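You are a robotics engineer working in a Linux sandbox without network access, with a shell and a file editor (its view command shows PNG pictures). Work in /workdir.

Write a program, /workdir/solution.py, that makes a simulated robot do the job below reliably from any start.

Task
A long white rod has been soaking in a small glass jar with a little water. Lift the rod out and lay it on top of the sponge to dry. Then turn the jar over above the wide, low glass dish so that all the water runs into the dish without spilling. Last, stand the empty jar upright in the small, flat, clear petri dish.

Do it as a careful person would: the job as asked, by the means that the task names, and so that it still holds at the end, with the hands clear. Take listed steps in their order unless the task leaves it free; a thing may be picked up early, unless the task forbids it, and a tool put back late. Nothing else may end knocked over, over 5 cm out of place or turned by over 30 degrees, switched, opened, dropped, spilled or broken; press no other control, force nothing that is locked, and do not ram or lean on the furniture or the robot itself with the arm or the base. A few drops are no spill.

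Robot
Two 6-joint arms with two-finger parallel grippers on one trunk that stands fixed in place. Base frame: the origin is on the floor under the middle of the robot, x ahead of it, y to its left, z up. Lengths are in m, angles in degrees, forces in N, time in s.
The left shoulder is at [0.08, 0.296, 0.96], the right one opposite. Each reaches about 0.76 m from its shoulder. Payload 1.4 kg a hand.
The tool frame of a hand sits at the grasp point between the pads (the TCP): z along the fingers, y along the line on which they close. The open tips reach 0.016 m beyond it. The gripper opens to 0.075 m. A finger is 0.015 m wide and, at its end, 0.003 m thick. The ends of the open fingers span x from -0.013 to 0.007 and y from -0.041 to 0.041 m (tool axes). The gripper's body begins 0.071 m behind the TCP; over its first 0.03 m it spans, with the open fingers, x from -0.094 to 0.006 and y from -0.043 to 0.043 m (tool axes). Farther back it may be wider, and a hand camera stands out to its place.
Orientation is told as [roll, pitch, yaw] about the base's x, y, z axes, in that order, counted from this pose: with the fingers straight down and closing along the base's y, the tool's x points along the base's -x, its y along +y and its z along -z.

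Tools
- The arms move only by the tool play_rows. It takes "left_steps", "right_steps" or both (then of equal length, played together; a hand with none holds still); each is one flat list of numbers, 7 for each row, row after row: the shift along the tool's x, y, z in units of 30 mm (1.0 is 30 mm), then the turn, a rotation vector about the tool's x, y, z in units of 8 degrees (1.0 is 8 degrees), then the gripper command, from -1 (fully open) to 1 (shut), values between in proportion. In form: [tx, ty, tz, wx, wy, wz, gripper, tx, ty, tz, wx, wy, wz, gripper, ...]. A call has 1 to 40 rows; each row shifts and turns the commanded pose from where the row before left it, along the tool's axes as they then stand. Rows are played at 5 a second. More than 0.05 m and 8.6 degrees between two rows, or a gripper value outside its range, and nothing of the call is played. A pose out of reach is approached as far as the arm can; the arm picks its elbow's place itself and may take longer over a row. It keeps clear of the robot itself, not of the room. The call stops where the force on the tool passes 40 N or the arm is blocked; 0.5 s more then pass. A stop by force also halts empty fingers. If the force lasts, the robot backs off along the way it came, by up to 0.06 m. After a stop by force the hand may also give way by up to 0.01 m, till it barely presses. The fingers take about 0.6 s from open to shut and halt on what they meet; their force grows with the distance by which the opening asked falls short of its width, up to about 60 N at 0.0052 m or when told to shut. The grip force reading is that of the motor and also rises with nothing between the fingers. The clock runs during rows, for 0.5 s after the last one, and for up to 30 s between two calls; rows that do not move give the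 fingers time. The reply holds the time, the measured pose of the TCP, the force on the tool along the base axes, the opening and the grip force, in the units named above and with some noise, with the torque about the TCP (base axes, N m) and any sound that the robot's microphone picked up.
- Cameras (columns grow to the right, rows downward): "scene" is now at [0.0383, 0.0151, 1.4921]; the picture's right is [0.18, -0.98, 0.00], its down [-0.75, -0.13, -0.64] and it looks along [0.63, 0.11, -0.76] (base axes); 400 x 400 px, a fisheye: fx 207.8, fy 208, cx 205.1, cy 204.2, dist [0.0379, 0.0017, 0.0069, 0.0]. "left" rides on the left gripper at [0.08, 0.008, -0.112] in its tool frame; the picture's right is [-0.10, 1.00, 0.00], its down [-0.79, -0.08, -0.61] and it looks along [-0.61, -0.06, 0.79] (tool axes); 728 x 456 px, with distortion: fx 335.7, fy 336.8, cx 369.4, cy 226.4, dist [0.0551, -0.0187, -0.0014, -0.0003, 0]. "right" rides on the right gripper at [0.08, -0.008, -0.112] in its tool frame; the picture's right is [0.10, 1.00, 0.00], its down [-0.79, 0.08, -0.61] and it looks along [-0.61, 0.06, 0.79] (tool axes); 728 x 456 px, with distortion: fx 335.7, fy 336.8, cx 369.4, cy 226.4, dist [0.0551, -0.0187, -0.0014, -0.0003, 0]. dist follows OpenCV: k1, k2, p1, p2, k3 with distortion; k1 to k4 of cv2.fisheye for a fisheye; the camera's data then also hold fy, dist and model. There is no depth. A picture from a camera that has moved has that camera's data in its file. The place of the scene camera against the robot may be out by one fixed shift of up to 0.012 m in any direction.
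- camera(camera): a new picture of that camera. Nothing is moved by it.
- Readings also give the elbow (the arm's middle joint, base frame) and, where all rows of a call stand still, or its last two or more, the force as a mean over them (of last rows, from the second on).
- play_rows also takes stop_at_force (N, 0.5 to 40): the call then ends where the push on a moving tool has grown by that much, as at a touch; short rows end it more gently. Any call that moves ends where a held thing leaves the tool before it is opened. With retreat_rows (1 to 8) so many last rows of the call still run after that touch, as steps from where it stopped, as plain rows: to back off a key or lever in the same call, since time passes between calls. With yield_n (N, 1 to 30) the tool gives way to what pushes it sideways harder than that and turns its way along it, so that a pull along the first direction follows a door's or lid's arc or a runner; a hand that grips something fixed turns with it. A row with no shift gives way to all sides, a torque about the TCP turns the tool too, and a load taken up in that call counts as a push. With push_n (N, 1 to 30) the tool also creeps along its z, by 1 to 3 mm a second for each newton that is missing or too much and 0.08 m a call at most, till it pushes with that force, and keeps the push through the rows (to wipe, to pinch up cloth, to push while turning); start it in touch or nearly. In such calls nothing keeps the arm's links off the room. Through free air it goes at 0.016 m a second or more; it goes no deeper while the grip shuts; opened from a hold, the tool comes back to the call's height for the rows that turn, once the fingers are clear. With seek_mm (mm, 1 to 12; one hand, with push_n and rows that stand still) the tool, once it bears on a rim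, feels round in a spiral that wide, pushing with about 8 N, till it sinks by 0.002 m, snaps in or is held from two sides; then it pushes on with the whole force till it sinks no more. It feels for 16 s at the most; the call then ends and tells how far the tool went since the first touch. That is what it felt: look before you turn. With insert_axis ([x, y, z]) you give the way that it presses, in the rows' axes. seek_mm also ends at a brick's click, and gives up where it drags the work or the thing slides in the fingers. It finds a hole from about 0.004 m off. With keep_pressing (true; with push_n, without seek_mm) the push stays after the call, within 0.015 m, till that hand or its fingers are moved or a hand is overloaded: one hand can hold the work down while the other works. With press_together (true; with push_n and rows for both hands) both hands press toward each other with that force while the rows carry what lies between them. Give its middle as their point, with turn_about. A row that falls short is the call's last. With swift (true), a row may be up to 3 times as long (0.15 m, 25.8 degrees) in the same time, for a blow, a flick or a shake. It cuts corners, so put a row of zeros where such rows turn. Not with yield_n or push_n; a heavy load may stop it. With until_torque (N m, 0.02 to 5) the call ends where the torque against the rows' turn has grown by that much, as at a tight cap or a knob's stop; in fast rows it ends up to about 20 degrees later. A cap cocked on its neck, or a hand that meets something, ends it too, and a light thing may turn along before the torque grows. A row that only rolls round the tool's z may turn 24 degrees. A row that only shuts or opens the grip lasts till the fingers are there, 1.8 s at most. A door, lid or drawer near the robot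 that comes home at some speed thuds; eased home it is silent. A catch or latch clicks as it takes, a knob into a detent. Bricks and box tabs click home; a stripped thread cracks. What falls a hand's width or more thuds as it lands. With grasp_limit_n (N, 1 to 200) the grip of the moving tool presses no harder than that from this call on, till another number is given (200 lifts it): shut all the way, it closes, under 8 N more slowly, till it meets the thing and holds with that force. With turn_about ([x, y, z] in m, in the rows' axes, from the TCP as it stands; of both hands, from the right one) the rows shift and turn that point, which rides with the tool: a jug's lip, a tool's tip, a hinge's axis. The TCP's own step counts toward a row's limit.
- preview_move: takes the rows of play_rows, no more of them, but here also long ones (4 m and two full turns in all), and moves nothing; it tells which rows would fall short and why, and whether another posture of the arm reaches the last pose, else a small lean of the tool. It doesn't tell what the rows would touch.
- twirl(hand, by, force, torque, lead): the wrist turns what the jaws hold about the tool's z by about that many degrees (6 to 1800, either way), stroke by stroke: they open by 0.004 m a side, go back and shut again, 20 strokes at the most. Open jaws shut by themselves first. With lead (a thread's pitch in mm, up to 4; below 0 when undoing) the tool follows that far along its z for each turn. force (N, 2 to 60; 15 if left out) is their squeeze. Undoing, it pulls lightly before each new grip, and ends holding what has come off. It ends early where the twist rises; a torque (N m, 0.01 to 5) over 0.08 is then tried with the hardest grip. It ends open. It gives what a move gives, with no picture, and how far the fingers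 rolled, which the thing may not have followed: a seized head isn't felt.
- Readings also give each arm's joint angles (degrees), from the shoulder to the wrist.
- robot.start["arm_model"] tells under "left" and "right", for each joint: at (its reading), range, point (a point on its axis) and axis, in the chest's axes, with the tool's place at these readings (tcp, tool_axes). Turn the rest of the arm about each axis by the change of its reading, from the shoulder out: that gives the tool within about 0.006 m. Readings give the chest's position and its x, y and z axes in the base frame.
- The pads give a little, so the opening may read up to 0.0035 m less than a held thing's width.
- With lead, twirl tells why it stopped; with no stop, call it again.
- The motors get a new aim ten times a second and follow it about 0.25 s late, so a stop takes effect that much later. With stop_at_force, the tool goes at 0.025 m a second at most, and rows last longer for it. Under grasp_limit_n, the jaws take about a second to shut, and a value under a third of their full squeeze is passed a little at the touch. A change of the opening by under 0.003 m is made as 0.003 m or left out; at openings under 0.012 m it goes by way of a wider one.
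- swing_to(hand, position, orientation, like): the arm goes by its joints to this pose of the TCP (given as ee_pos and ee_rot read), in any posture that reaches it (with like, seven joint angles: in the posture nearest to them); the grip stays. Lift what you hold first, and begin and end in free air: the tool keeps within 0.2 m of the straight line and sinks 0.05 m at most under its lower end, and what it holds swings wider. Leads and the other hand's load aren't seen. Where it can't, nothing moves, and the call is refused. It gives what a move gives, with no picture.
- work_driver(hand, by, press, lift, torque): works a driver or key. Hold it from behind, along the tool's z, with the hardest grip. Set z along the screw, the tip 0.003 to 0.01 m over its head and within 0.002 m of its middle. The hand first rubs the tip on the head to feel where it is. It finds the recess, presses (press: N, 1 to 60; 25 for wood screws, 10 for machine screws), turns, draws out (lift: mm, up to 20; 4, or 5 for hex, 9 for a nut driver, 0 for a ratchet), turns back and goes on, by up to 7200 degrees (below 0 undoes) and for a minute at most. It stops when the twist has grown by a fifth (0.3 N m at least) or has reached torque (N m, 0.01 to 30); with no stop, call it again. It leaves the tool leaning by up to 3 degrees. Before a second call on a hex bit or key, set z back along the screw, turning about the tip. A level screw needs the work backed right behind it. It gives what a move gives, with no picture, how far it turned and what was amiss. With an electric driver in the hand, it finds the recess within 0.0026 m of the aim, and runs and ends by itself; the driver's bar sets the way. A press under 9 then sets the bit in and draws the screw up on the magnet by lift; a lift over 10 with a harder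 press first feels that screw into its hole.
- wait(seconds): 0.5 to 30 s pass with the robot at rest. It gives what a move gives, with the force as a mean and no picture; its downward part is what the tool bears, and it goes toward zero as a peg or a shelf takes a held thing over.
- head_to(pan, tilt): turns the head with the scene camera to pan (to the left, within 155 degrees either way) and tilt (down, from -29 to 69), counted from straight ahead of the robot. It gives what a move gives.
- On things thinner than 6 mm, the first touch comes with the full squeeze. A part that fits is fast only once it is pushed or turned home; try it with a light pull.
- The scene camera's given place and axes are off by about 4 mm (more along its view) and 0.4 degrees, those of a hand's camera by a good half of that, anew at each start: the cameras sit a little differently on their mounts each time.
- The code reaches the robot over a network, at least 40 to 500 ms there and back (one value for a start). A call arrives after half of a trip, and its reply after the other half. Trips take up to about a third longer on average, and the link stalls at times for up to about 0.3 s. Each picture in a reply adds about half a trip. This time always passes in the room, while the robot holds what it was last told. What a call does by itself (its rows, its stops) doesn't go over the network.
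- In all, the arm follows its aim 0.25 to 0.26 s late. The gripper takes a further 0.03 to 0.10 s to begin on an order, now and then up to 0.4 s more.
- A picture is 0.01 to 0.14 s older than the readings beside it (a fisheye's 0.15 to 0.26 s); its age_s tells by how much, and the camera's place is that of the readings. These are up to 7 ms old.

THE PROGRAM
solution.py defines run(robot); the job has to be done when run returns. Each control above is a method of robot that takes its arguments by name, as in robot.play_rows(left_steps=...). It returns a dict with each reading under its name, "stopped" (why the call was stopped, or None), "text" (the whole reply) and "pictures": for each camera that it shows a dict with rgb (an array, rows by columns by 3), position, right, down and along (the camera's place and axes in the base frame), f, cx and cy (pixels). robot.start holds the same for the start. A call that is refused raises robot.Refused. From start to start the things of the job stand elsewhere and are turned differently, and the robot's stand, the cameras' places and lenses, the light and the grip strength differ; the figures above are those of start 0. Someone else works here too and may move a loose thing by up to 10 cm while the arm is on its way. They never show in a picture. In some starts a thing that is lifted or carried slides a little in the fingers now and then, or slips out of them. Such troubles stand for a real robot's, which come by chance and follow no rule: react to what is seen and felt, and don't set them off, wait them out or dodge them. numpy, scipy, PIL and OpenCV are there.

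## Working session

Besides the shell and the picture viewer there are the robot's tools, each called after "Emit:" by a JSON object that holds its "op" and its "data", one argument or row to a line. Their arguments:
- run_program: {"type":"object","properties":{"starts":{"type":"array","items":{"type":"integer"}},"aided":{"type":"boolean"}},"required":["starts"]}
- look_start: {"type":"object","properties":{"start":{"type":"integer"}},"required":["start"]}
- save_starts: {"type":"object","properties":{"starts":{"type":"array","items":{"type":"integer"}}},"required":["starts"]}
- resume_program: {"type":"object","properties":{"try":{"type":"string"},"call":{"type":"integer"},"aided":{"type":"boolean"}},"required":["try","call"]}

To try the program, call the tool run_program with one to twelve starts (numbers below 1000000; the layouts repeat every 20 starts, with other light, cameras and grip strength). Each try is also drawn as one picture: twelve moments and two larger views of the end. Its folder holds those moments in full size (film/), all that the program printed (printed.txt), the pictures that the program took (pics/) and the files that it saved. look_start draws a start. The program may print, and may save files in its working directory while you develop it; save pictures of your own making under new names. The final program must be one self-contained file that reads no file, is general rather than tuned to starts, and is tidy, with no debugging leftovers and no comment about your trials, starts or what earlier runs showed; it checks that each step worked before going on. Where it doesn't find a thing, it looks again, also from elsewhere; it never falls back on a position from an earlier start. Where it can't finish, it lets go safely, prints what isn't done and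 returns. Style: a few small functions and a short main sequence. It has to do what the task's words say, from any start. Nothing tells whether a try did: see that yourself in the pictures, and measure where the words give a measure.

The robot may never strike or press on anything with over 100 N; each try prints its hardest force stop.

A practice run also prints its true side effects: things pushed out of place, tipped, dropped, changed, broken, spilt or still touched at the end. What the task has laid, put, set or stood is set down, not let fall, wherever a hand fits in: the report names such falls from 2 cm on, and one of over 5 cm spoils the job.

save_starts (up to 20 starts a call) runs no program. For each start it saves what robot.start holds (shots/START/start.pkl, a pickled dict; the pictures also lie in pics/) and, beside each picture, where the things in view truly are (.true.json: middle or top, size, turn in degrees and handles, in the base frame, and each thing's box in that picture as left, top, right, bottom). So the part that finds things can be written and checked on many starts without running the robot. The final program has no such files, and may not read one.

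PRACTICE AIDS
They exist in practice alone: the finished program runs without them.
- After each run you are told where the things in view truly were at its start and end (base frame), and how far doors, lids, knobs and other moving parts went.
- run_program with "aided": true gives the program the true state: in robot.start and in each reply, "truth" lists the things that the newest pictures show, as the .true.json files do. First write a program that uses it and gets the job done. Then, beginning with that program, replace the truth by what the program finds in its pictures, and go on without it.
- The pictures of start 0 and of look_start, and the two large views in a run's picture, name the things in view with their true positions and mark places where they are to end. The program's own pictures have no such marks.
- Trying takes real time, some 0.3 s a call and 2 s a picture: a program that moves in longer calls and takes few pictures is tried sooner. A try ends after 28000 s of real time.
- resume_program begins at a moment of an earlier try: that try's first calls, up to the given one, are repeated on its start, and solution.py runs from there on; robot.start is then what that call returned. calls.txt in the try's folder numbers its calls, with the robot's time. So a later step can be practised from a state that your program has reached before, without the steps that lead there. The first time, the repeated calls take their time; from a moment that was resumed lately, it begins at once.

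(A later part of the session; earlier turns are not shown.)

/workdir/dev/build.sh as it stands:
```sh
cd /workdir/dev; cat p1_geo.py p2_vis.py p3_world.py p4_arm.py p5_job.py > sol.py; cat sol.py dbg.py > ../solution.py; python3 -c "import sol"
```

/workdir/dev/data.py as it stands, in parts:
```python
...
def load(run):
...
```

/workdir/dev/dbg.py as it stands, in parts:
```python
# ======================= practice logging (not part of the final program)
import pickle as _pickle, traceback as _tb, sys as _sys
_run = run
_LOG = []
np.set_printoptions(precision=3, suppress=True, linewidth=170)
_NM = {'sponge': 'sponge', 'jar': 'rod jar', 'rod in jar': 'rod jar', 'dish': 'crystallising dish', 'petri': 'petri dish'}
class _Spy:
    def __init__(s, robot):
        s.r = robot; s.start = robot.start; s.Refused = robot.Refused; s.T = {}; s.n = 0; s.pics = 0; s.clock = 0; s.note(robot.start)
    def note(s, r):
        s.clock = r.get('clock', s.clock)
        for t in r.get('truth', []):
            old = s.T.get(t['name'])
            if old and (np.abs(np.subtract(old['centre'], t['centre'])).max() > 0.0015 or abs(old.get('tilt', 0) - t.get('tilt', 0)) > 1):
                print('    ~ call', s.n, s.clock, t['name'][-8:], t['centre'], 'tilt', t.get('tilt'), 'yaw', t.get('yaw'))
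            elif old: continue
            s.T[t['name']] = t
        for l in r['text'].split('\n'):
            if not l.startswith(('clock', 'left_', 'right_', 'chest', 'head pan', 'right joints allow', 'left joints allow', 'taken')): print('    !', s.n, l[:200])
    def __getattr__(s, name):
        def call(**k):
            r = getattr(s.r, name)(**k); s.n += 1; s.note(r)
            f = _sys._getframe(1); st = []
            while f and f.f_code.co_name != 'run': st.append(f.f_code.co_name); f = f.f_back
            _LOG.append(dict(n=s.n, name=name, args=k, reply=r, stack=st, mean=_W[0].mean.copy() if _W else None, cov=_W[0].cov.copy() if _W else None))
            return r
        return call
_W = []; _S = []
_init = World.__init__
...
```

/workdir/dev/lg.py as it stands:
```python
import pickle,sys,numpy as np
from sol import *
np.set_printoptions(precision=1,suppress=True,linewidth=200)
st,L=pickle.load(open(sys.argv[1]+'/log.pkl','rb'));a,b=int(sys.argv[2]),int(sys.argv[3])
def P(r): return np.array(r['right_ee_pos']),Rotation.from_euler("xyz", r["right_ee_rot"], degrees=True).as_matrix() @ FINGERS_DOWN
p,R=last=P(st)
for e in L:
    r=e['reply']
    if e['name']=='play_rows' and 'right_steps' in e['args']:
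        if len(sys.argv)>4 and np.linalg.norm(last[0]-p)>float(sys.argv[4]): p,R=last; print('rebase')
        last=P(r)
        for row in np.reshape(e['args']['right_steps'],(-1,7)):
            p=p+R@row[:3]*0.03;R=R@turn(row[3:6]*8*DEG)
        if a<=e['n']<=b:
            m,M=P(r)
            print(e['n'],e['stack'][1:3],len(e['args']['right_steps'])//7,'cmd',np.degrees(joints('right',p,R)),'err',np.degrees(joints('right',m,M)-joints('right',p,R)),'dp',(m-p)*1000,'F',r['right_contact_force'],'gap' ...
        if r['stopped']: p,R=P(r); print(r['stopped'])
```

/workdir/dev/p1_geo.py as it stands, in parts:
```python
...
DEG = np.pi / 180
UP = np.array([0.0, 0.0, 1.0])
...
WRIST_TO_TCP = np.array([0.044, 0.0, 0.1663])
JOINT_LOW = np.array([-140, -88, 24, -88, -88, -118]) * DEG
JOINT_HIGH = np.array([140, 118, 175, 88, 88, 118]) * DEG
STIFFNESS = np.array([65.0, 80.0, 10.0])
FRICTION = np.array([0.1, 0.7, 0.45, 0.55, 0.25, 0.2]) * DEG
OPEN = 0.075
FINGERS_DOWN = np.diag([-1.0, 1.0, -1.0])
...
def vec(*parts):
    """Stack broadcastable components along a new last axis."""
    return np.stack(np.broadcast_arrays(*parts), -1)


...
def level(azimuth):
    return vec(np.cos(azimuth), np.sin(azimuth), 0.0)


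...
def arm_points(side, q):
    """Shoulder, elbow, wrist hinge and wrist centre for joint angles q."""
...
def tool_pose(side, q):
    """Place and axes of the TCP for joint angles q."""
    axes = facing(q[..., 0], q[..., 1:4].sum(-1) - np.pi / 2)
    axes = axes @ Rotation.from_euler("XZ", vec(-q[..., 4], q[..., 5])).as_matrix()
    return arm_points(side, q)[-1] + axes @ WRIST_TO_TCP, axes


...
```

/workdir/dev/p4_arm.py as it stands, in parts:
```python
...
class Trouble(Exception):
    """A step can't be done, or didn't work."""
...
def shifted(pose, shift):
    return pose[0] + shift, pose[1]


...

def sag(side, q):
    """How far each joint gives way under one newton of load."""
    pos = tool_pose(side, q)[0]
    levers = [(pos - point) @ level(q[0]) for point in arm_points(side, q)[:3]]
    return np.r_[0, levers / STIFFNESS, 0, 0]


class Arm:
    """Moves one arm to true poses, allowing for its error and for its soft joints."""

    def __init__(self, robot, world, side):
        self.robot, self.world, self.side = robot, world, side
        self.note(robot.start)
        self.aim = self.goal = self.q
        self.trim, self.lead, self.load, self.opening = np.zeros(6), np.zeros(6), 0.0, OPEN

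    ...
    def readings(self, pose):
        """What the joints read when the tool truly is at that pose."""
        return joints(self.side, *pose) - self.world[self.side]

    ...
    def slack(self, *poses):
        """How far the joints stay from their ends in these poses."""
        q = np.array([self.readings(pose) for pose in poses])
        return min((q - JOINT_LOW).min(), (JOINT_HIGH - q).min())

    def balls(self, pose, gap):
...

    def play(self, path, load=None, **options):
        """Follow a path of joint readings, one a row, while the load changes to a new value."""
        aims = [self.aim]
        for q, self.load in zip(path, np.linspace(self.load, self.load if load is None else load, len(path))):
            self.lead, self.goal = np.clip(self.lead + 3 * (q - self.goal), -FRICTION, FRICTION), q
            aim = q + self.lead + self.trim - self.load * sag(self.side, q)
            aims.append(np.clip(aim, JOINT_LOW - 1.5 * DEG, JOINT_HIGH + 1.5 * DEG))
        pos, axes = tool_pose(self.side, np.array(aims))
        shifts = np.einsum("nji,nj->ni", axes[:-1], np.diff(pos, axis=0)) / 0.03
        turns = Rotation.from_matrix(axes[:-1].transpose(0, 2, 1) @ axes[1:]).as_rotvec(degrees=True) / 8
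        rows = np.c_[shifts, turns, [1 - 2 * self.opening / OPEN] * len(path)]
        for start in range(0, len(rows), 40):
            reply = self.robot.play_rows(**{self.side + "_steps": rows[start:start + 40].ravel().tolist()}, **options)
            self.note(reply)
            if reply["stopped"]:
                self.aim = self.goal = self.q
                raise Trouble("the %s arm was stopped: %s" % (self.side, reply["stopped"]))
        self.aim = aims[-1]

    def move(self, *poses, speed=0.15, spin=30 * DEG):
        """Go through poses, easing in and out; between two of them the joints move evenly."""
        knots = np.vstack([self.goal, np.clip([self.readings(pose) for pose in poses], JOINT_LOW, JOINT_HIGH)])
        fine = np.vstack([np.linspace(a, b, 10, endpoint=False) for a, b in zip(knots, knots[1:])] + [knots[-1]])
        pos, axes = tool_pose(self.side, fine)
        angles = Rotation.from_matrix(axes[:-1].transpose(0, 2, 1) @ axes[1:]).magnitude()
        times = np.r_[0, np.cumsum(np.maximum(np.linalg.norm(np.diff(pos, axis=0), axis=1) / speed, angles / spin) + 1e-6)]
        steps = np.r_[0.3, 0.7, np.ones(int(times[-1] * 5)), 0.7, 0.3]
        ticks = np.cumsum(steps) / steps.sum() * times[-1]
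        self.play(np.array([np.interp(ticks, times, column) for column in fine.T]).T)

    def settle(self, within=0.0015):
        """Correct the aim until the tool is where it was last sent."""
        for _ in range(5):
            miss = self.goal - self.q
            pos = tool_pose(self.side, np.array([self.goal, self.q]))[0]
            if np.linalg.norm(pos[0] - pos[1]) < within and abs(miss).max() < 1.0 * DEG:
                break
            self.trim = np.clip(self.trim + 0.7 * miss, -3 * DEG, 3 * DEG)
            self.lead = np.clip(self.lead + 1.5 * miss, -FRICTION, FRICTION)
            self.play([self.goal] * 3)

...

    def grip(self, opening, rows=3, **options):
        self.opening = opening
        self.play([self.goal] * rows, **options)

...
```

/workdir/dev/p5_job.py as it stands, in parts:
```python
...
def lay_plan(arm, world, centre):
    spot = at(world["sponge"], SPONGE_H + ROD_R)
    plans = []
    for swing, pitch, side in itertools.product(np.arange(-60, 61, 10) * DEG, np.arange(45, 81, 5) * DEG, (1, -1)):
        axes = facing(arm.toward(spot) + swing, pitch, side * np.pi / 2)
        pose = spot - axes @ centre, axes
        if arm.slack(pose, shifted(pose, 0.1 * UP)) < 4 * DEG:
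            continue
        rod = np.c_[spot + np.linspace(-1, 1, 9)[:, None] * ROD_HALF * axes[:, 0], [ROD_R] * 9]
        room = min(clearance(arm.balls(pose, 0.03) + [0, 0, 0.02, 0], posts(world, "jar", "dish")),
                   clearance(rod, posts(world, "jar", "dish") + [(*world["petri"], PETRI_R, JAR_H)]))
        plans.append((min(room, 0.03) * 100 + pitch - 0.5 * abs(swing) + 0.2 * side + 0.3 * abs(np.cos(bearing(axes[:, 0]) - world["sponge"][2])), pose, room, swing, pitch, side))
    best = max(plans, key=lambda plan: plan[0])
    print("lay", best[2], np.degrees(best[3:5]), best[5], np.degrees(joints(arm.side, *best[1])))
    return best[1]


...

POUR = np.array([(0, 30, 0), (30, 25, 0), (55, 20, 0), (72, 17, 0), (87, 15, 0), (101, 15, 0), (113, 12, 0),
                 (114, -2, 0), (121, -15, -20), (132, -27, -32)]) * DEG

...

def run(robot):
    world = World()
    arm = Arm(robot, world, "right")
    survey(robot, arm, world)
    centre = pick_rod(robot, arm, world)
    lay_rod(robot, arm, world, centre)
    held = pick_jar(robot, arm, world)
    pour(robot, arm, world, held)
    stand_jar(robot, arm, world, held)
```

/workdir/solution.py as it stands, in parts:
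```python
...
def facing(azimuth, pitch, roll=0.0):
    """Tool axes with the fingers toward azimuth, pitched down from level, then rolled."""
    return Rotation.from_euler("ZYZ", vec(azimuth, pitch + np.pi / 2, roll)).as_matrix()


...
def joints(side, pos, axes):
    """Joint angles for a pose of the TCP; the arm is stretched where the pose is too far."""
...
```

```bash
cd /workdir/dev; python3 - <<'E'
s=open('p4_arm.py').read()
a=s.index('def sag(side');b=s.index('class Arm:')
s=s[:a]+'''def sag(side, q):
    """How far each joint gives way under one newton of load."""
    pos = tool_pose(side, q)[0]
    levers = [((pos - point) * level(q[..., 0])).sum(-1) for point in arm_points(side, q)[:3]]
    return vec(0, *levers, 0, 0) / STIFFNESS


'''+s[b:]
s=s.replace("self.trim, self.lead, self.load, self.opening = np.zeros(6), np.zeros(6), 0.0, OPEN","self.trim, self.load, self.opening = np.zeros(6), 0.0, OPEN")
s=s.replace('''        q = np.array([self.readings(pose) for pose in poses])
        return min((q - JOINT_LOW).min(), (JOINT_HIGH - q).min())''','''        q = np.array([self.readings(pose) for pose in poses])
        q = np.vstack([q, q + self.world[self.side] * [0, 0, 0, 1, 1, 1]])
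        return min((q - JOINT_LOW).min(), (JOINT_HIGH - q).min())''')
a=s.index('    def play(self');b=s.index('    def move(self')
s=s[:a]+'''    def play(self, path, load=None, **options):
        """Follow a path of joint readings, one a row, while the load changes to a new value."""
        loads = np.linspace(self.load, self.load if load is None else load, len(path))
        path, loads = np.vstack([path] + [path[-1]] * 4), np.r_[loads, [loads[-1]] * 4]
        lead = np.clip(8 * (path - np.vstack([self.q, self.q, path[:-2]])), -FRICTION, FRICTION)
        aims = np.clip(path + lead + self.trim - loads[:, None] * sag(self.side, path), JOINT_LOW - 4 * DEG, JOINT_HIGH + DEG)
        pos, axes = tool_pose(self.side, np.vstack([self.aim, aims]))
        shifts = np.einsum("nji,nj->ni", axes[:-1], np.diff(pos, axis=0)) / 0.03
        turns = Rotation.from_matrix(axes[:-1].transpose(0, 2, 1) @ axes[1:]).as_rotvec(degrees=True) / 8
        rows = np.c_[shifts, turns, [1 - 2 * self.opening / OPEN] * len(path)]
        self.aim, self.goal, self.load = aims[-1], path[-1], loads[-1]
        for part in np.array_split(rows, -(-len(rows) // 40)):
            reply = self.robot.play_rows(**{self.side + "_steps": part.ravel().tolist()}, **options)
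            self.note(reply)
            if reply["stopped"] or "out of reach" in reply["text"]:
                self.hold_here()
                raise Trouble("the %s arm fell short: %s" % (self.side, reply["stopped"] or "out of reach"))

    def hold_here(self):
        """After a stop the commanded pose isn't known; set it anew."""
        self.goal, self.trim = np.clip(self.q, JOINT_LOW, JOINT_HIGH), np.zeros(6)
        self.aim = self.goal - self.load * sag(self.side, self.goal)
        pos, axes = tool_pose(self.side, self.aim)
        angles = Rotation.from_matrix(axes @ FINGERS_DOWN).as_euler("xyz", degrees=True)
        self.note(self.robot.swing_to(hand=self.side, position=pos.tolist(), orientation=angles.tolist()))

'''+s[b:]
s=s.replace('''            self.trim = np.clip(self.trim + 0.7 * miss, -3 * DEG, 3 * DEG)
            self.lead = np.clip(self.lead + 1.5 * miss, -FRICTION, FRICTION)
            self.play([self.goal] * 3)''','''            self.trim = np.clip(self.trim + 0.6 * miss, -3 * DEG, 3 * DEG)
            self.play([self.goal])''')
s=s.replace('''    def grip(self, opening, rows=3, **options):
        self.opening = opening
        self.play([self.goal] * rows, **options)''','''    def grip(self, opening, **options):
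        self.opening = opening
        self.play([self.goal], **options)''')
open('p4_arm.py','w').write(s)
s=open('p1_geo.py').read()
s=s.replace("STIFFNESS = np.array([65.0, 80.0, 10.0])","STIFFNESS = np.array([80.0, 75.0, 75.0, 9.5, 9.5, 9.5])")
s=s.replace("[-140, -88, 24, -88, -88, -118]","[-140, -85, 24, -83, -83, -117]").replace("[140, 118, 175, 88, 88, 118]","[140, 115, 170, 83, 83, 117]")
open('p1_geo.py','w').write(s)
s=open('p5_job.py').read()
s=s.replace("(113, 12, 0),","(110, 12, 0),").replace("(114, -2, 0), (121, -15, -20), (132, -27, -32)","(111, -2, 0), (118, -15, -20), (129, -27, -32)")
s=s.replace("shifted(pose, 0.1 * UP)) < 4 * DEG","shifted(pose, 0.1 * UP)) < 2 * DEG")
open('p5_job.py','w').write(s)
s=open('lg.py').read()
s=s.replace("    if e['name']=='play_rows'","    if e['name']=='swing_to': p,R=np.array(e['args']['position']),Rotation.from_euler('xyz',e['args']['orientation'],degrees=True).as_matrix()@FINGERS_DOWN;print('swing')\n    if e['name']=='play_rows'")
open('lg.py','w').write(s)
s=open('dbg.py').read()
s=s.replace("def run(robot):\n    spy","""_settle = Arm.settle
def _s(self, within=0.0015):
    n = _S[0].n; m0 = np.degrees(self.goal - self.q); _settle(self, within)
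    pos = tool_pose(self.side, np.array([self.goal, self.q]))[0]
    print('  settle', n, _S[0].n - n, 'first', m0.round(1), 'left', ((pos[1] - pos[0]) * 1000).round(1), 'trim', np.degrees(self.trim).round(1))
Arm.settle = _s
def run(robot):\n    spy""")
open('dbg.py','w').write(s)
E
sh build.sh
```

```text
(no output)
```

Emit:
{"op": "run_program", "data": {
  "starts": [5],
  "aided": true
}}

```text
start 5: the program ran to its end; ended at 160 s after 87 calls; force stops 0; side effects: rod jar tipped; rod jar is still touched; picture: runs/023_start5/film.png
truly, at the start (base frame, m): white stirring rod middle [0.651, -0.029, 0.98], turned -45.0 degrees; sponge middle [0.515, -0.084, 0.896]; rod jar middle [0.636, -0.014, 0.935], turned -45.0 degrees; crystallising dish middle [0.602, 0.195, 0.922], turned -37.0 degrees; petri dish middle [0.632, -0.16, 0.887], turned -132.0 degrees; lab wipes box middle [0.545, 0.468, 1.051], turned -56.0 degrees; masking tape roll middle [0.771, -0.255, 0.904], turned -45.0 degrees
truly, at the end (base frame, m): sponge middle [0.515, -0.084, 0.896]; rod jar middle [0.664, 0.144, 1.006], turned 57.0 degrees; crystallising dish middle [0.602, 0.195, 0.922], turned -37.0 degrees; petri dish middle [0.632, -0.16, 0.887], turned -132.0 degrees; lab wipes box middle [0.545, 0.468, 1.051], turned -56.0 degrees; masking tape roll middle [0.771, -0.255, 0.904], turned -45.0 degrees
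ded pose is now the measured one
    ! 87 stops so far: 1
Traceback (most recent call last):
  File "solution.py", line 840, in run
    try: _run(spy)
         ~~~~^^^^^
  File "solution.py", line 790, in run
    pour(robot, arm, world, held)
    ~~~~^^^^^^^^^^^^^^^^^^^^^^^^^
  File "solution.py", line 741, in pour
    arm.reach(pose, spin=15 * DEG, within=0.008)
    ~~~~~~~~~^^^^^^^^^^^^^^^^^^^^^^^^^^^^^^^^^^^
  File "solution.py", line 493, in reach
    self.move(*poses, **pace)
    ~~~~~~~~~^^^^^^^^^^^^^^^^
  File "solution.py", line 480, in move
    self.play(np.array([np.interp(ticks, times, column) for column in fine.T]).T)
    ~~~~~~~~~^^^^^^^^^^^^^^^^^^^^^^^^^^^^^^^^^^^^^^^^^^^^^^^^^^^^^^^^^^^^^^^^^^^^
  File "solution.py", line 461, in play
    raise Trouble("the %s arm fell short: %s" % (self.side, reply["stopped"] or "out of reach"))
<run_path>.Trouble: the right arm fell short: stopped in row 13 (right hand): the arm was blocked; the commanded pose is now the measured one
.........................................................................................................................................................................................................................................................................................................................................................................................................................................................................................................................................................................................................................................................................................................................................................................................................................................................................................................................................................................................................................................................................................................................................................................................................................................................................................................................................................................................................................................................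...................................................................................................
```

```bash
cd /workdir/dev; grep -v "^pour\|  loc" ../runs/023_start5/printed.txt | cut -c1-150 | head -70; python3 lg.py ../runs/023_start5 50 120 | cut -c1-150
```

```text
  settle 10 0 first [-0.1  0.1 -0.1  0.2  0.1  0. ] left [-0.2  0.3  1.3] trim [0. 0. 0. 0. 0. 0.]
  settle 12 3 first [ 0.1  0.2 -0.2 -0.4 -0.2  0.1] left [ 0.3 -0.1  0.2] trim [ 0.1  0.2 -0.3  0.2 -0.2 -0.1]
rod gap 0.0063
    ~ call 19 40.9 ring rod [0.639, -0.018, 1.108] tilt 1 yaw -42.0
rod gap 0.0063
lay 0.03200000000000003 [-20.  75.] 1 [13.574 31.739 80.313 53.063 -1.874 97.013]
    ~ call 21 46.5 ring rod [0.582, 0.094, 1.243] tilt 96 yaw 43.0
    ~ call 24 51.7 ring rod [0.514, -0.074, 1.026] tilt 89 yaw -173.0
    ~ call 27 56.6 ring rod [0.512, -0.075, 0.939] tilt 89 yaw -173.0
    ~ call 28 58.2 ring rod [0.514, -0.074, 0.944] tilt 89 yaw -173.0
    ~ call 29 59.8 ring rod [0.512, -0.076, 0.941] tilt 89 yaw -173.0
    ~ call 30 61.4 ring rod [0.514, -0.075, 0.941] tilt 89 yaw -173.0
  settle 27 3 first [-0.1 -0.2 -0.3 -0.1  0.2 -0. ] left [-0.1  0.4 -1.2] trim [ 0.  -0.1 -0.2  0.  -0.1  0.1]
    ~ call 33 65.5 ring rod [0.514, -0.075, 0.924] tilt 89 yaw -172.0
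    ~ call 34 67.1 ring rod [0.513, -0.075, 0.921] tilt 89 yaw -172.0
  settle 33 1 first [-0.1 -0.1  0.4 -0.3  0.2 -0.1] left [ 0.3 -0.5 -1.4] trim [-0.  -0.2  0.  -0.2  0.   0. ]
    ~ call 35 69.5 ring rod [0.512, -0.074, 0.916] tilt 89 yaw -172.0
  settle 35 0 first [-0.1  0.1 -0.2  0.2  0.   0.2] left [-0.6  0.4 -0. ] trim [-0.  -0.2  0.  -0.2  0.   0. ]
jar grasp 0.013833300891363306 [ 0. 40.] 0.065
  settle 45 0 first [ 0.1  0.2 -0.2  0.3 -0.  -0.2] left [ 0.5 -0.6  1. ] trim [-0.  -0.2  0.  -0.2  0.   0. ]
  settle 47 1 first [ 0.1  0.2  0.1  0.3 -0.1 -0.1] left [-1.3 -0.8 -0.8] trim [ 0.1 -0.1  0.1  0.  -0.  -0.1]
  settle 50 3 first [ 0.   0.2  0.1 -0.2  0.1 -0.1] left [-1.2 -0.4  0.5] trim [ 0.1  0.1 -0.5  0.3 -0.  -0.1]
  settle 54 5 first [ 0.  -0.1  1.1 -0.8  0.   0.1] left [0.7 0.2 5.8] trim [-0.  -0.1 -0.6  0.2  0.  -0. ]
jar gap 0.0626
    ~ call 63 118.1 rod jar [0.639, -0.012, 0.936] tilt 1 yaw -45.0
    ~ call 64 120.7 rod jar [0.636, -0.013, 0.961] tilt 0 yaw -45.0
  settle 64 0 first [ 0.1  0.   0.1 -0.2 -0.1 -0.1] left [-0.1 -1.  -0.2] trim [-0.  -0.1 -0.6  0.2  0.  -0. ]
jar gap 0.0626 [-0.006 -0.09  -0.563  0.215  0.039 -0.02 ]
    ~ call 66 124.0 rod jar [0.636, -0.013, 1.059] tilt 10 yaw -45.0
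    ~ call 67 125.6 rod jar [0.638, -0.012, 1.052] tilt 10 yaw -45.0
  settle 66 1 first [-0.1 -0.3  1.3 -1.2  0.1  0. ] left [ 1.2  0.3 -3.8] trim [-0.1 -0.3  0.2 -0.5  0.1 -0. ]
    ~ call 70 130.6 rod jar [0.548, 0.124, 1.058] tilt 10 yaw -29.0
    ~ call 71 132.2 rod jar [0.55, 0.127, 1.045] tilt 10 yaw -29.0
    ~ call 72 133.8 rod jar [0.548, 0.126, 1.061] tilt 11 yaw -29.0
    ~ call 73 135.6 rod jar [0.548, 0.126, 1.066] tilt 12 yaw -29.0
    ~ call 74 137.3 rod jar [0.547, 0.125, 1.053] tilt 11 yaw -29.0
    ~ call 75 138.8 rod jar [0.549, 0.127, 1.045] tilt 11 yaw -29.0
  settle 70 5 first [-0.  -0.9  2.3 -1.3  0.3 -0.2] left [ 1.3  1.2 -6.1] trim [-0.1 -0.9  2.2 -1.2  0.3 -0.2]
    ~ call 77 143.6 rod jar [0.59, 0.122, 1.043] tilt 29 yaw -12.0
    ~ call 78 145.2 rod jar [0.59, 0.12, 1.055] tilt 29 yaw -12.0
    ~ call 79 146.8 rod jar [0.59, 0.119, 1.061] tilt 30 yaw -13.0
    ~ call 80 148.4 rod jar [0.595, 0.12, 1.045] tilt 29 yaw -12.0
  settle 77 3 first [-0.   0.5 -3.   1.6 -0.4 -0.5] left [ 1.5  1.  -4.1] trim [-0.2 -0.1  0.2 -0.6 -0.  -0.7]
    ~ call 82 152.3 rod jar [0.638, 0.131, 1.045] tilt 50 yaw 7.0
  settle 82 0 first [ 0.1 -0.5  0.5 -0.1 -0.1 -0.5] left [ 1.3 -0.1 -2. ] trim [-0.2 -0.1  0.2 -0.6 -0.  -0.7]
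    ~ call 84 155.6 rod jar [0.659, 0.142, 1.043] tilt 65 yaw 31.0
  settle 84 0 first [ 0.2 -0.2  0.8 -0.7 -0.1 -0.6] left [ 0.8 -1.4  0.1] trim [-0.2 -0.1  0.2 -0.6 -0.  -0.7]
    ~ call 86 159.6 rod jar [0.664, 0.144, 1.005] tilt 74 yaw 58.0
    ! 86 stops so far: 1
    ! 86 stopped in row 13 (right hand): the arm was blocked; the commanded pose is now the measured one
    ! 87 stops so far: 1
Traceback (most recent call last):
  File "solution.py", line 840, in run
    try: _run(spy)
         ~~~~^^^^^
  File "solution.py", line 790, in run
    pour(robot, arm, world, held)
    ~~~~^^^^^^^^^^^^^^^^^^^^^^^^^
  File "solution.py", line 741, in pour
    arm.reach(pose, spin=15 * DEG, within=0.008)
    ~~~~~~~~~^^^^^^^^^^^^^^^^^^^^^^^^^^^^^^^^^^^
  File "solution.py", line 493, in reach
    self.move(*poses, **pace)
    ~~~~~~~~~^^^^^^^^^^^^^^^^
  File "solution.py", line 480, in move
    self.play(np.array([np.interp(ticks, times, column) for column in fine.T]).T)
    ~~~~~~~~~^^^^^^^^^^^^^^^^^^^^^^^^^^^^^^^^^^^^^^^^^^^^^^^^^^^^^^^^^^^^^^^^^^^^
  File "solution.py", line 461, in play
    raise Trouble("the %s arm fell short: %s" % (self.side, reply["stopped"] or "out of reach"))
<run_path>.Trouble: the right arm fell short: stopped in row 13 (right hand): the arm was blocked; the commanded pose is now the measured one
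50 ['move', 'reach'] 8 cmd [28.1 39.6 63.7 21.6 -1.7  0. ] err [-0.1 -0.1 -0.1  0.2 -0.   0.2] dp [-0.1 -0.7  1.3] F [1.1, -0.4, 0.1] gap 0.0745
51 ['settle', '_s'] 5 cmd [28.1 39.7 63.7 21.5 -1.7 -0. ] err [-0.1  0.   0.2 -0.2  0.2  0.1] dp [ 0.3 -0.6 -1. ] F [1.6, 1.5, 1.1] gap 0.0745
52 ['settle', '_s'] 5 cmd [28.1 39.7 63.5 21.7 -1.8 -0.1] err [-0.1 -0.1  0.7 -0.5 -0.1  0. ] dp [-0.  -1.2 -2.8] F [4.9, 2.1, 1.3] gap 0.0745
53 ['settle', '_s'] 5 cmd [28.1 39.7 63.2 22.  -1.7  0. ] err [-0.  -0.1  0.3  0.2 -0.1 -0. ] dp [-1.1 -1.3 -1.3] F [-3.5, -2.7, -1.9] gap 0.0745
54 ['move', 'reach'] 13 cmd [28.1 50.9 50.  24.  -1.7  0. ] err [-0.1  0.  -0.6  0.4 -0.  -0. ] dp [ 0.9 -0.8  2.7] F [3.2, 1.5, 1.6] gap 0.0745
55 ['settle', '_s'] 5 cmd [28.1 50.8 50.6 23.5 -1.7  0.1] err [-0.   0.3 -0.1  0.5 -0.1  0.1] dp [-0.8 -1.1 -3.5] F [0.2, -1.1, -0.1] gap 0.0745
56 ['settle', '_s'] 5 cmd [28.1 50.6 50.6 23.3 -1.6 -0. ] err [ 0.   0.3 -0.3  0.1 -0.2  0.1] dp [ 0.4  0.4 -1.2] F [2.0, 1.0, -0.1] gap 0.0745
57 ['settle', '_s'] 5 cmd [28.  50.6 50.7 23.5 -1.6 -0. ] err [-0.   0.2  0.5 -0.2  0.2 -0. ] dp [-0.8 -0.2 -5.2] F [-3.1, -0.9, -2.0] gap 0.0745
58 ['settle', '_s'] 5 cmd [28.1 50.6 50.3 23.7 -1.8  0. ] err [ 0.   0.   0.8 -0.3 -0.1  0. ] dp [-1.1 -0.7 -5. ] F [-2.9, -1.5, -2.4] gap 0.0745
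59 ['settle', '_s'] 5 cmd [28.  50.7 49.9 23.9 -1.7  0.1] err [-0.   0.1 -0.6  0.7 -0.1  0.2] dp [-0.1 -0.3  1.3] F [-2.2, -1.7, -0.5] gap 0.0745
61 ['grip', 'pick_jar'] 5 cmd [28.  50.7 49.9 23.9 -1.7  0.1] err [-0.1 -0.3  0.1  0.3  0.1  0. ] dp [-0.8 -1.4  1.3] F [-5.7, -2.7, 0.0] gap 0.0626
63 ['bear', 'pick_jar'] 10 cmd [28.  49.3 48.9 20.8 -1.7  0.1] err [-0.   1.   1.6  1.6 -0.  -0.1] dp [ -6.7  -4.1 -27.6] F [3.1, 1.8, -3.1] gap 0.062
64 ['move', 'reach'] 10 cmd [28.  51.1 39.2 29.  -1.7 -0. ] err [-0.1  1.2  1.2  2.4  0.   0.1] dp [ -6.8  -4.6 -30.2] F [-4.3, -2.2, -5.8] gap 0.0626
66 ['move', 'reach'] 12 cmd [27.9 44.6 35.3 28.9 -1.7 -0. ] err [ 0.1  1.5  0.   3.8 -0.2  0. ] dp [ -4.3  -1.4 -29.9] F [-0.2, -0.7, -2.8] gap 0.0626
67 ['settle', '_s'] 5 cmd [27.9 44.5 36.1 28.2 -1.6 -0. ] err [ 0.1  1.5  1.   2.8 -0.3  0.1] dp [ -2.6  -1.2 -34.8] F [7.4, 3.6, 0.2] gap 0.0626
70 ['move', 'reach'] 16 cmd [42.6 49.4 26.9 32.5 -0.4 -0.7] err [ 0.1  2.3 -1.8  4.6 -0.4  0.2] dp [ -2.8  -2.5 -28.1] F [-7.1, -7.1, -6.2] gap 0.0626
71 ['settle', '_s'] 5 cmd [42.6 48.9 28.3 31.7 -0.2 -0.8] err [ 0.1  1.7  1.4  2.7 -0.2  0.1] dp [ -1.8  -1.3 -38.8] F [6.8, 5.2, -0.7] gap 0.0626
72 ['settle', '_s'] 5 cmd [42.6 49.  26.9 32.6 -0.3 -0.8] err [ 0.   1.8 -0.6  3.6 -0.2  0.2] dp [ -2.2  -1.8 -28.7] F [5.4, 4.1, 0.8] gap 0.0626
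73 ['settle', '_s'] 5 cmd [42.6 49.  27.6 32.4 -0.3 -0.9] err [ 0.   1.5 -0.7  3.4 -0.1  0.1] dp [ -2.4  -2.1 -23.9] F [8.7, 6.7, 2.5] gap 0.0626
74 ['settle', '_s'] 5 cmd [42.6 49.1 27.9 32.4 -0.4 -0.9] err [ 0.1  2.2 -2.   4.4 -0.3  0.2] dp [ -2.9  -2.  -25.2] F [-2.9, -2.6, -2.4] gap 0.0626
75 ['settle', '_s'] 5 cmd [42.6 48.8 28.8 31.8 -0.3 -0.9] err [ 0.   2.2 -0.6  3.3 -0.   0.1] dp [ -1.3  -0.9 -31.9] F [2.8, 2.8, -1.5] gap 0.0623
77 ['move', 'reach'] 18 cmd [ 42.   48.5  34.3  21.3   0.4 -31. ] err [0.1 1.5 1.7 2.6 0.1 0.7] dp [ -2.5   0.6 -40.6] F [-2.5, -0.9, -5.5] gap 0.0623
78 ['settle', '_s'] 5 cmd [ 42.   48.8  32.5  22.3   0.1 -31.3] err [0.1 1.  1.7 2.7 0.1 0.7] dp [ -3.3   0.  -36.2] F [-4.6, -4.4, -6.1] gap 0.0623
79 ['settle', '_s'] 5 cmd [ 42.   49.2  31.7  22.6   0.  -31.4] err [ 0.2  1.2  0.2  4.  -0.   0.8] dp [ -4.9  -0.4 -30.8] F [-4.6, -4.4, -4.8] gap 0.
80 ['settle', '_s'] 5 cmd [ 41.9  49.3  32.3  22.    0.1 -31.6] err [0.1 1.7 0.6 3.2 0.1 0.9] dp [ -2.6   0.8 -37. ] F [6.3, 5.5, 1.2] gap 0.0623
82 ['move', 'reach'] 16 cmd [ 42.   56.4  27.6  14.3   0.  -56.4] err [0.  1.7 0.1 3.8 0.2 1.2] dp [ -1.1   1.2 -38.3] F [8.1, 6.2, 0.2] gap 0.0623
84 ['move', 'reach'] 13 cmd [ 42.5  59.8  28.6   6.7  -0.4 -73.1] err [ 0.   1.6 -0.1  4.5  0.1  1.3] dp [ -0.4   0.7 -38.1] F [-3.5, -4.5, -4.9] gap 
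86 ['move', 'reach'] 13 cmd [ 43.1  54.   46.5  -7.4  -0.9 -87.9] err [-0.   2.4  1.5  6.6  0.   2.1] dp [ -0.1  -0.1 -71.3] F [-1.3, -1.4, -0.7] gap 
stopped in row 13 (right hand): the arm was blocked; the commanded pose is now the measured one
swing
```

```bash
cd /workdir; python3 - <<'E'
s=open('solution.py').read()
s=s[:s.index("def run(robot)")]
s+='''
import pickle
def run(robot):
    S={};D=[];rng=np.random.default_rng(1)
    def P(r): return np.array(r['right_ee_pos']),Rotation.from_euler("xyz", r["right_ee_rot"], degrees=True).as_matrix() @ FINGERS_DOWN
    def sync(q):
        p,R=tool_pose('right',np.radians(q));S['q']=np.array(q,float)
        S['r']=robot.swing_to(hand='right',position=p.tolist(),orientation=Rotation.from_matrix(R@FINGERS_DOWN).as_euler('xyz',degrees=True).tolist())
    def go(q,n,still=0):
        path=np.radians(np.vstack([np.linspace(S['q'],q,n+1)]+[q]*still));S['q']=np.array(q,float)
        pos,axes=tool_pose('right',path)
        shifts = np.einsum("nji,nj->ni", axes[:-1], np.diff(pos, axis=0)) / 0.03
        turns = Rotation.from_matrix(axes[:-1].transpose(0, 2, 1) @ axes[1:]).as_rotvec(degrees=True) / 8
        r=robot.play_rows(right_steps=np.c_[shifts,turns,[1]*len(shifts)].ravel().tolist())
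        D.append(dict(q0=path[0],q1=path[-1],n=n,still=still,m0=joints('right',*P(S['r'])),m1=joints('right',*P(r)),stop=r['stopped'],dt=r['clock']-S['r']['clock'],oor='out of reach' in r['text']))
        S['r']=r
        if r['stopped']: sync(q)
    sync([27,43,33,40,0,0])
    p=np.array([0.71,-0.1,1.11]);az=0.3;pi=5.;ro=0.
    go(np.degrees(joints('right',p,facing(az,pi*DEG,ro*DEG))),12)
    while len(D)<260:
        p2=p+rng.normal(size=3)*rng.choice([0.002,0.006,0.015])*[1,1,0.6];ro2=ro+rng.choice([0,5,10,15,20,25,35])*rng.choice([-1,1]);pi2=pi+rng.choice([0,0,3,-3])
        q=np.degrees(joints('right',p2,facing(az,pi2*DEG,ro2*DEG)))
        if not(25<q[2]<65 and abs(ro2)<=40 and 1.09<p2[2]<1.13 and -0.16<p2[1]<-0.03 and -1<pi2<15): continue
        go(q,int(rng.choice([5,9,14])),int(rng.choice([0,4])));p,ro,pi=p2,ro2,pi2
    pickle.dump(D,open('D.pkl','wb'));print(sum(bool(d['stop']) for d in D))
'''
open('solution.py','w').write(s)
E
```

```text
(no output)
```

Emit:
{"op": "resume_program", "data": {
  "try": "010_start5",
  "call": 65
}}

```text
start 5: the program ran to its end; ended at 862 s after 268 calls; force stops 0; side effects: rod jar tipped; spilled 48 ml or g; rod jar was dropped, not set down; something was spilt; picture: runs/024_start5/film.png
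truly, at the start (base frame, m): white stirring rod middle [0.651, -0.029, 0.98], turned -45.0 degrees; sponge middle [0.515, -0.084, 0.896]; rod jar middle [0.636, -0.014, 0.935], turned -45.0 degrees; crystallising dish middle [0.602, 0.195, 0.922], turned -37.0 degrees; petri dish middle [0.632, -0.16, 0.887], turned -132.0 degrees; lab wipes box middle [0.545, 0.468, 1.051], turned -56.0 degrees; masking tape roll middle [0.771, -0.255, 0.904], turned -45.0 degrees
truly, at the end (base frame, m): white stirring rod middle [0.514, -0.077, 0.916], turned -173.0 degrees; sponge middle [0.515, -0.084, 0.896]; crystallising dish middle [0.602, 0.195, 0.922], turned -37.0 degrees; petri dish middle [0.632, -0.16, 0.887], turned -132.0 degrees; lab wipes box middle [0.545, 0.468, 1.051], turned -56.0 degrees; calculator middle [0.94, -0.315, 0.89], turned -65.0 degrees
7
```

```bash
cd /workdir/dev; cat > d1.py <<'E'
import pickle
from sol import *
np.set_printoptions(precision=1,suppress=True,linewidth=200)
D=pickle.load(open('../runs/024_start5/D.pkl','rb'))
T=lambda q:tool_pose('right',q)
ang=lambda a,b:np.degrees(Rotation.from_matrix(a.T@b).magnitude())
for i,d in enumerate(D):
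    (c0,C0),(c1,C1),(m0,M0),(m1,M1)=[T(d[k]) for k in('q0','q1','m0','m1')]
    lag=np.linalg.norm(m1-c1)*1000
    if lag<15: print('unloaded from',i); break
    if d['stop'] or lag>44 or d['dt']-0.2*(d['n']+d['still'])>0.85: print(i,'B' if d['stop'] else ' ',d['n'],d['still'],'dt %.1f'%(d['dt']-0.2*(d['n']+d['still'])),'dc',(c1-c0)*1000,'|%.0f|'%(np.linalg.norm(c1-c0)*1000),'th %.0f'%ang(C0,C1),'lag %.0f>%.0f'%(np.linalg.norm(m0-c0)*1000,lag),'rot %.1f>%.1f'%(ang(C0,M0),ang(C1,M1)),'dq',np.degrees(d['q1']-d['q0'])[1:4],'d0 %.0f'%(np.linalg.norm(m0-c1)*1000))
E
python3 d1.py
```

```text
0   12 0 dt 0.6 dc [ 97.7 -81.4 -15.7] |128| th 23 lag 30>45 rot 4.9>6.7 dq [ -2.1  26.4 -45.3] d0 131
3 B 9 0 dt 1.1 dc [-1.5 -0.3 -0.6] |2| th 15 lag 41>70 rot 6.3>10.6 dq [-0.5 -0.1  0.7] d0 41
4   5 4 dt 0.6 dc [-1.6 -0.5  0. ] |2| th 5 lag 57>50 rot 7.9>7.1 dq [-0.5  1.1 -0.6] d0 57
6   14 4 dt 0.6 dc [-7.4 -4.1 -0.3] |8| th 25 lag 33>46 rot 5.5>6.1 dq [-1.7 -1.9  6.5] d0 34
7   14 0 dt 0.6 dc [ 0.1 -1.   0.7] |1| th 20 lag 46>49 rot 6.1>7.1 dq [-1.3  4.7 -6.3] d0 46
8   5 4 dt 0.6 dc [ -0.3 -18.7  -2.8] |19| th 3 lag 49>50 rot 7.1>6.3 dq [-0.7 -0.9  4.7] d0 50
9   9 4 dt 0.5 dc [-9.9  1.5  4.4] |11| th 35 lag 50>48 rot 6.3>6.7 dq [-2.7  5.8 -3.1] d0 56
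13   14 0 dt 0.9 dc [-0.6 -1.6  3.8] |4| th 3 lag 31>30 rot 5.3>4.7 dq [ 0.6 -4.8  7.2] d0 35
14   5 4 dt 0.6 dc [-21.4   5.   -5.9] |23| th 35 lag 30>44 rot 4.7>6.4 dq [-4.2  6.4  0.8] d0 30
19   14 0 dt 0.6 dc [ 0.2 -0.1  0.2] |0| th 15 lag 28>46 rot 4.4>6.7 dq [-4.1 10.4 -9.4] d0 28
20   14 0 dt 0.6 dc [-7.   3.8  4.7] |9| th 35 lag 46>48 rot 6.7>6.6 dq [-0.7  0.3  0.4] d0 51
23   14 0 dt 0.8 dc [ 3.7  4.  -1.3] |6| th 10 lag 35>47 rot 5.5>6.5 dq [-1.4  5.4 -7. ] d0 35
26   5 0 dt 0.6 dc [-4.   0.8  0.3] |4| th 0 lag 43>45 rot 6.4>6.8 dq [-1.7  3.1 -1.4] d0 43
29   14 0 dt 0.7 dc [-5.2  0.5  1.6] |5| th 3 lag 43>45 rot 6.4>6.4 dq [-3.5  8.3 -7.8] d0 45
30   5 4 dt 0.6 dc [-0.3  5.4 -3.3] |6| th 3 lag 45>45 rot 6.4>6.6 dq [-0.9  5.  -7.1] d0 42
34   5 0 dt 0.6 dc [-8.4 -0.2 -6. ] |10| th 3 lag 37>45 rot 5.9>6.4 dq [-1.   0.2  3.8] d0 31
42   9 4 dt 0.5 dc [ -6.  -13.7   2.8] |15| th 35 lag 25>45 rot 4.0>6.5 dq [-6.2 12.4 -6.2] d0 30
44   9 0 dt 0.8 dc [-1.4  2.2  1.7] |3| th 6 lag 44>46 rot 6.3>6.7 dq [-2.5  6.3 -6.8] d0 45
45   14 0 dt 0.6 dc [0.3 5.3 7.7] |9| th 15 lag 46>47 rot 6.7>6.7 dq [-0.7  1.5 -3.7] d0 54
46   9 0 dt 0.6 dc [ -7.2 -11.7  -1.7] |14| th 10 lag 47>47 rot 6.7>7.0 dq [-4.6 10.7 -9.1] d0 46
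51   14 4 dt 0.6 dc [ -2.  -12.3 -10.6] |16| th 3 lag 29>50 rot 4.8>6.9 dq [ -3.2  10.8 -10.6] d0 23
52   14 0 dt 0.8 dc [ 0.3 -0.8  0.7] |1| th 25 lag 50>50 rot 6.9>6.9 dq [-0.1 -0.1  0.2] d0 51
53 B 14 0 dt 1.1 dc [ 0.2 -8.2  7.8] |11| th 0 lag 50>74 rot 6.9>10.6 dq [-0.5 -0.9  1.4] d0 58
59   5 0 dt 0.6 dc [-2.3 -1.1 -0.9] |3| th 0 lag 30>46 rot 5.0>6.6 dq [-1.9  3.7 -1.9] d0 29
62   14 4 dt 0.6 dc [-16.4  -6.4   0.3] |18| th 5 lag 43>49 rot 6.3>7.0 dq [-5.7  9.1 -3.5] d0 47
63   5 4 dt 0.6 dc [ 2.2 -9.5 -3.1] |10| th 35 lag 49>48 rot 7.0>6.9 dq [-1.   3.4 -5.4] d0 47
64   9 4 dt 0.6 dc [ 0.6  3.7 -0. ] |4| th 0 lag 48>47 rot 6.9>6.8 dq [ 0.5 -0.8  0.3] d0 48
66   9 4 dt 0.6 dc [-0.6  5.5  2.2] |6| th 15 lag 30>51 rot 4.8>7.0 dq [-2.  7. -8.] d0 33
67 B 14 4 dt 1.1 dc [-11.3  -2.7   3.4] |12| th 10 lag 51>74 rot 7.0>11.0 dq [-4.   5.5 -1.5] d0 56
68 B 5 0 dt 1.1 dc [1.3 0.3 0.5] |1| th 10 lag 61>75 rot 8.2>11.5 dq [ 0.4 -0.  -0.3] d0 61
69   9 0 dt 0.6 dc [-10.9 -21.5 -16. ] |29| th 25 lag 58>45 rot 7.7>6.4 dq [-4.3  6.9  0.4] d0 49
70   14 4 dt 0.6 dc [ 0.3 -1.2 -1.3] |2| th 6 lag 45>49 rot 6.4>6.8 dq [-0.9  4.7 -6.7] d0 44
75   5 4 dt 0.6 dc [-13.4  -9.3  -8.8] |19| th 15 lag 33>47 rot 5.3>6.3 dq [-4.1  5.   2.1] d0 27
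78   5 4 dt 0.6 dc [-1.3 -1.1 -1.3] |2| th 25 lag 38>51 rot 6.0>6.9 dq [-1.   3.4 -2.4] d0 37
81   5 0 dt 0.6 dc [-12.6  11.4   1.8] |17| th 35 lag 32>50 rot 5.1>7.1 dq [-3.3  7.7 -4.4] d0 37
82 B 5 4 dt 1.1 dc [-3.6 -0.7 -2.7] |4| th 10 lag 50>69 rot 7.1>10.1 dq [ 0.2 -3.5  6.3] d0 47
83   14 4 dt 0.6 dc [ 3.  -0.6  0.9] |3| th 3 lag 56>49 rot 7.5>6.8 dq [-0.4  3.4 -5.9] d0 57
87   5 4 dt 0.6 dc [-7.7 -0.2 -1.8] |8| th 20 lag 30>51 rot 4.6>7.0 dq [-3.2  4.5 -1.4] d0 29
90   9 0 dt 0.6 dc [ -4.1   1.3 -11.1] |12| th 10 lag 35>45 rot 5.5>5.9 dq [-5.2 13.6 -8.4] d0 24
92   14 4 dt 0.7 dc [ 3.1 -4.1  5.2] |7| th 3 lag 28>50 rot 4.6>6.6 dq [-1.5  4.4 -6. ] d0 34
93   9 0 dt 0.6 dc [  3.7 -12.5   3.7] |14| th 10 lag 50>52 rot 6.6>7.0 dq [-1.4  5.5 -7.2] d0 55
96   14 0 dt 0.7 dc [-4.3 -1.6  0.2] |5| th 25 lag 28>49 rot 4.2>6.6 dq [-5.5 11.1 -8.7] d0 28
97   5 0 dt 0.5 dc [-9.   0.5  1.3] |9| th 15 lag 49>50 rot 6.6>6.7 dq [-3.6  7.3 -3.7] d0 51
98   9 0 dt 0.6 dc [-0.2 -8.7  0.3] |9| th 3 lag 50>50 rot 6.7>7.0 dq [-2.   6.4 -7.4] d0 51
100   9 4 dt 0.6 dc [-6.   5.5 -1.8] |8| th 0 lag 38>50 rot 5.5>6.8 dq [-1.7  3.5 -1.7] d0 37
101   14 4 dt 0.6 dc [-3.8  5.  -4.3] |8| th 6 lag 50>47 rot 6.8>6.2 dq [ 0.3 -2.5  5.2] d0 47
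102   9 0 dt 0.8 dc [ -5.9 -17.2   5.7] |19| th 10 lag 47>48 rot 6.2>6.7 dq [-3.3  4.4 -1.1] d0 56
106   14 0 dt 0.6 dc [-0.8  0.5  0.2] |1| th 10 lag 28>46 rot 4.5>6.4 dq [-1.8  6.4 -7.6] d0 28
107   14 0 dt 0.6 dc [-5.2 -2.2  2.1] |6| th 6 lag 46>48 rot 6.4>7.0 dq [-2.7  6.6 -7. ] d0 48
108   5 4 dt 0.6 dc [-3.3 -0.1 -0.4] |3| th 15 lag 48>48 rot 7.0>6.6 dq [-1.3  1.7 -0.4] d0 48
110   14 4 dt 0.6 dc [-7.3  5.7 -3.1] |10| th 10 lag 30>48 rot 5.0>6.6 dq [-2.   4.8 -2.8] d0 27
111   9 0 dt 0.6 dc [-1.2 -1.   1.4] |2| th 25 lag 48>47 rot 6.6>6.2 dq [ 0.2 -1.9  1.7] d0 49
112   9 0 dt 0.7 dc [ 0.9 -3.4 -0.3] |4| th 5 lag 47>45 rot 6.2>6.1 dq [-0.1  0.3 -0.2] d0 47
113   9 4 dt 0.5 dc [0.7 4.1 1.1] |4| th 25 lag 45>49 rot 6.1>6.7 dq [-0.1  1.6 -1.5] d0 46
114   9 0 dt 0.7 dc [-11.9   6.7   0.9] |14| th 20 lag 49>48 rot 6.7>6.2 dq [-1.2 -2.4  6.6] d0 51
115   9 4 dt 0.5 dc [ 0.8  3.  -1.3] |3| th 10 lag 48>45 rot 6.2>6.3 dq [ 0.2  0.6 -0.8] d0 47
116   5 4 dt 0.6 dc [-7.8 11.5  0.8] |14| th 20 lag 45>46 rot 6.3>6.0 dq [-0.9  0.4  0.5] d0 47
117   14 4 dt 0.6 dc [-0.4 -3.3  0.5] |3| th 5 lag 46>46 rot 6.0>6.4 dq [-0.4  0.7 -0.3] d0 46
121   5 4 dt 0.6 dc [-7.1 19.   8. ] |22| th 5 lag 42>48 rot 5.9>6.3 dq [-0.3 -1.4  1.7] d0 54
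122   9 0 dt 0.5 dc [ 1.8 -5.7  0. ] |6| th 5 lag 48>47 rot 6.3>6.3 dq [ 0. -0. -0.] d0 48
123   9 0 dt 0.9 dc [-11.1  -7.5  -5.2] |14| th 3 lag 47>41 rot 6.3>5.6 dq [-2.   1.7  3.3] d0 43
130   5 0 dt 0.6 dc [-7.   3.9  0.8] |8| th 5 lag 43>45 rot 5.8>6.0 dq [-1.8  2.9 -1. ] d0 44
131   5 0 dt 0.6 dc [-0.3 -0.3 -2.3] |2| th 15 lag 45>45 rot 6.0>6.3 dq [-0.7  1.9 -1.2] d0 43
135   9 4 dt 0.6 dc [-14.3   5.3   2.7] |15| th 35 lag 33>46 rot 5.1>6.2 dq [-3.   3.9  2.1] d0 38
137   9 4 dt 0.6 dc [-7.  -0.1 -2.1] |7| th 35 lag 40>45 rot 5.4>6.3 dq [ -8.4  17.3 -12. ] d0 38
139 B 14 0 dt 1.1 dc [ -2.2 -15.4  -0.1] |16| th 20 lag 26>65 rot 4.3>10.1 dq [-5.3 11.5 -6.1] d0 31
140   14 0 dt 0.6 dc [-2.5 -1.8 -2.9] |4| th 3 lag 50>45 rot 6.9>6.8 dq [-3.8 10.  -9.3] d0 47
141   9 0 dt 0.6 dc [0.2 3.4 0.3] |3| th 15 lag 45>46 rot 6.8>6.7 dq [-1.1  3.1 -5.1] d0 45
142   14 0 dt 0.6 dc [-9.2 -2.5  0.3] |10| th 10 lag 46>47 rot 6.7>6.4 dq [-1.2 -1.5  5.6] d0 47
145   9 4 dt 0.6 dc [-1.3  1.3  2.8] |3| th 25 lag 42>44 rot 6.1>6.3 dq [-0.8  1.3 -0.5] d0 45
148   9 0 dt 0.6 dc [-3.8 -2.5 -1.2] |5| th 15 lag 43>47 rot 6.3>6.4 dq [-1.   1.4 -0.4] d0 42
151   9 4 dt 0.6 dc [ -6.3 -11.4 -17. ] |21| th 15 lag 40>44 rot 5.9>6.3 dq [-3.9 11.5 -7.6] d0 26
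174   5 0 dt 0.5 dc [-0.2 -3.4  0.8] |4| th 3 lag 38>45 rot 5.8>6.7 dq [-2.   5.8 -6.9] d0 39
175   5 4 dt 0.6 dc [-0.9 -0.7  1.8] |2| th 15 lag 45>48 rot 6.7>6.5 dq [-0.6 -0.1  0.7] d0 47
177   9 0 dt 0.6 dc [ -7.5 -16.2  -9.1] |20| th 6 lag 30>49 rot 4.8>6.9 dq [ -7.6  18.3 -13.7] d0 27
185   14 0 dt 0.5 dc [-13.3   3.8  -9.3] |17| th 3 lag 29>45 rot 4.7>6.1 dq [-3.2  5.4  0.9] d0 22
188   14 4 dt 0.6 dc [-0.5 -2.8  0.1] |3| th 35 lag 29>48 rot 4.7>6.6 dq [-4.2  9.6 -5.4] d0 29
192   14 0 dt 0.6 dc [-0.4 -1.8  0.1] |2| th 25 lag 41>45 rot 5.8>6.6 dq [-3.4  8.3 -7.9] d0 41
193   9 0 dt 0.6 dc [-2.5  9.4 -7.8] |12| th 3 lag 45>47 rot 6.6>7.1 dq [-2.7  9.2 -9.6] d0 39
197   9 0 dt 0.7 dc [-18.8  -4.5  -2.5] |20| th 10 lag 30>45 rot 5.0>6.7 dq [-10.3  21.5 -14.2] d0 31
200   14 4 dt 0.6 dc [ -8.6 -12.9   7.4] |17| th 10 lag 26>45 rot 4.7>6.7 dq [-6.1 11.5 -8.4] d0 35
201   14 0 dt 0.6 dc [-0.8 -2.2  2.6] |3| th 25 lag 45>44 rot 6.7>6.4 dq [ 0.1 -0.6  0.5] d0 47
202   9 0 dt 0.6 dc [ 4.4 -8.7 -1.4] |10| th 15 lag 44>46 rot 6.4>6.7 dq [-0.1  0.2 -0.1] d0 44
unloaded from 206
```

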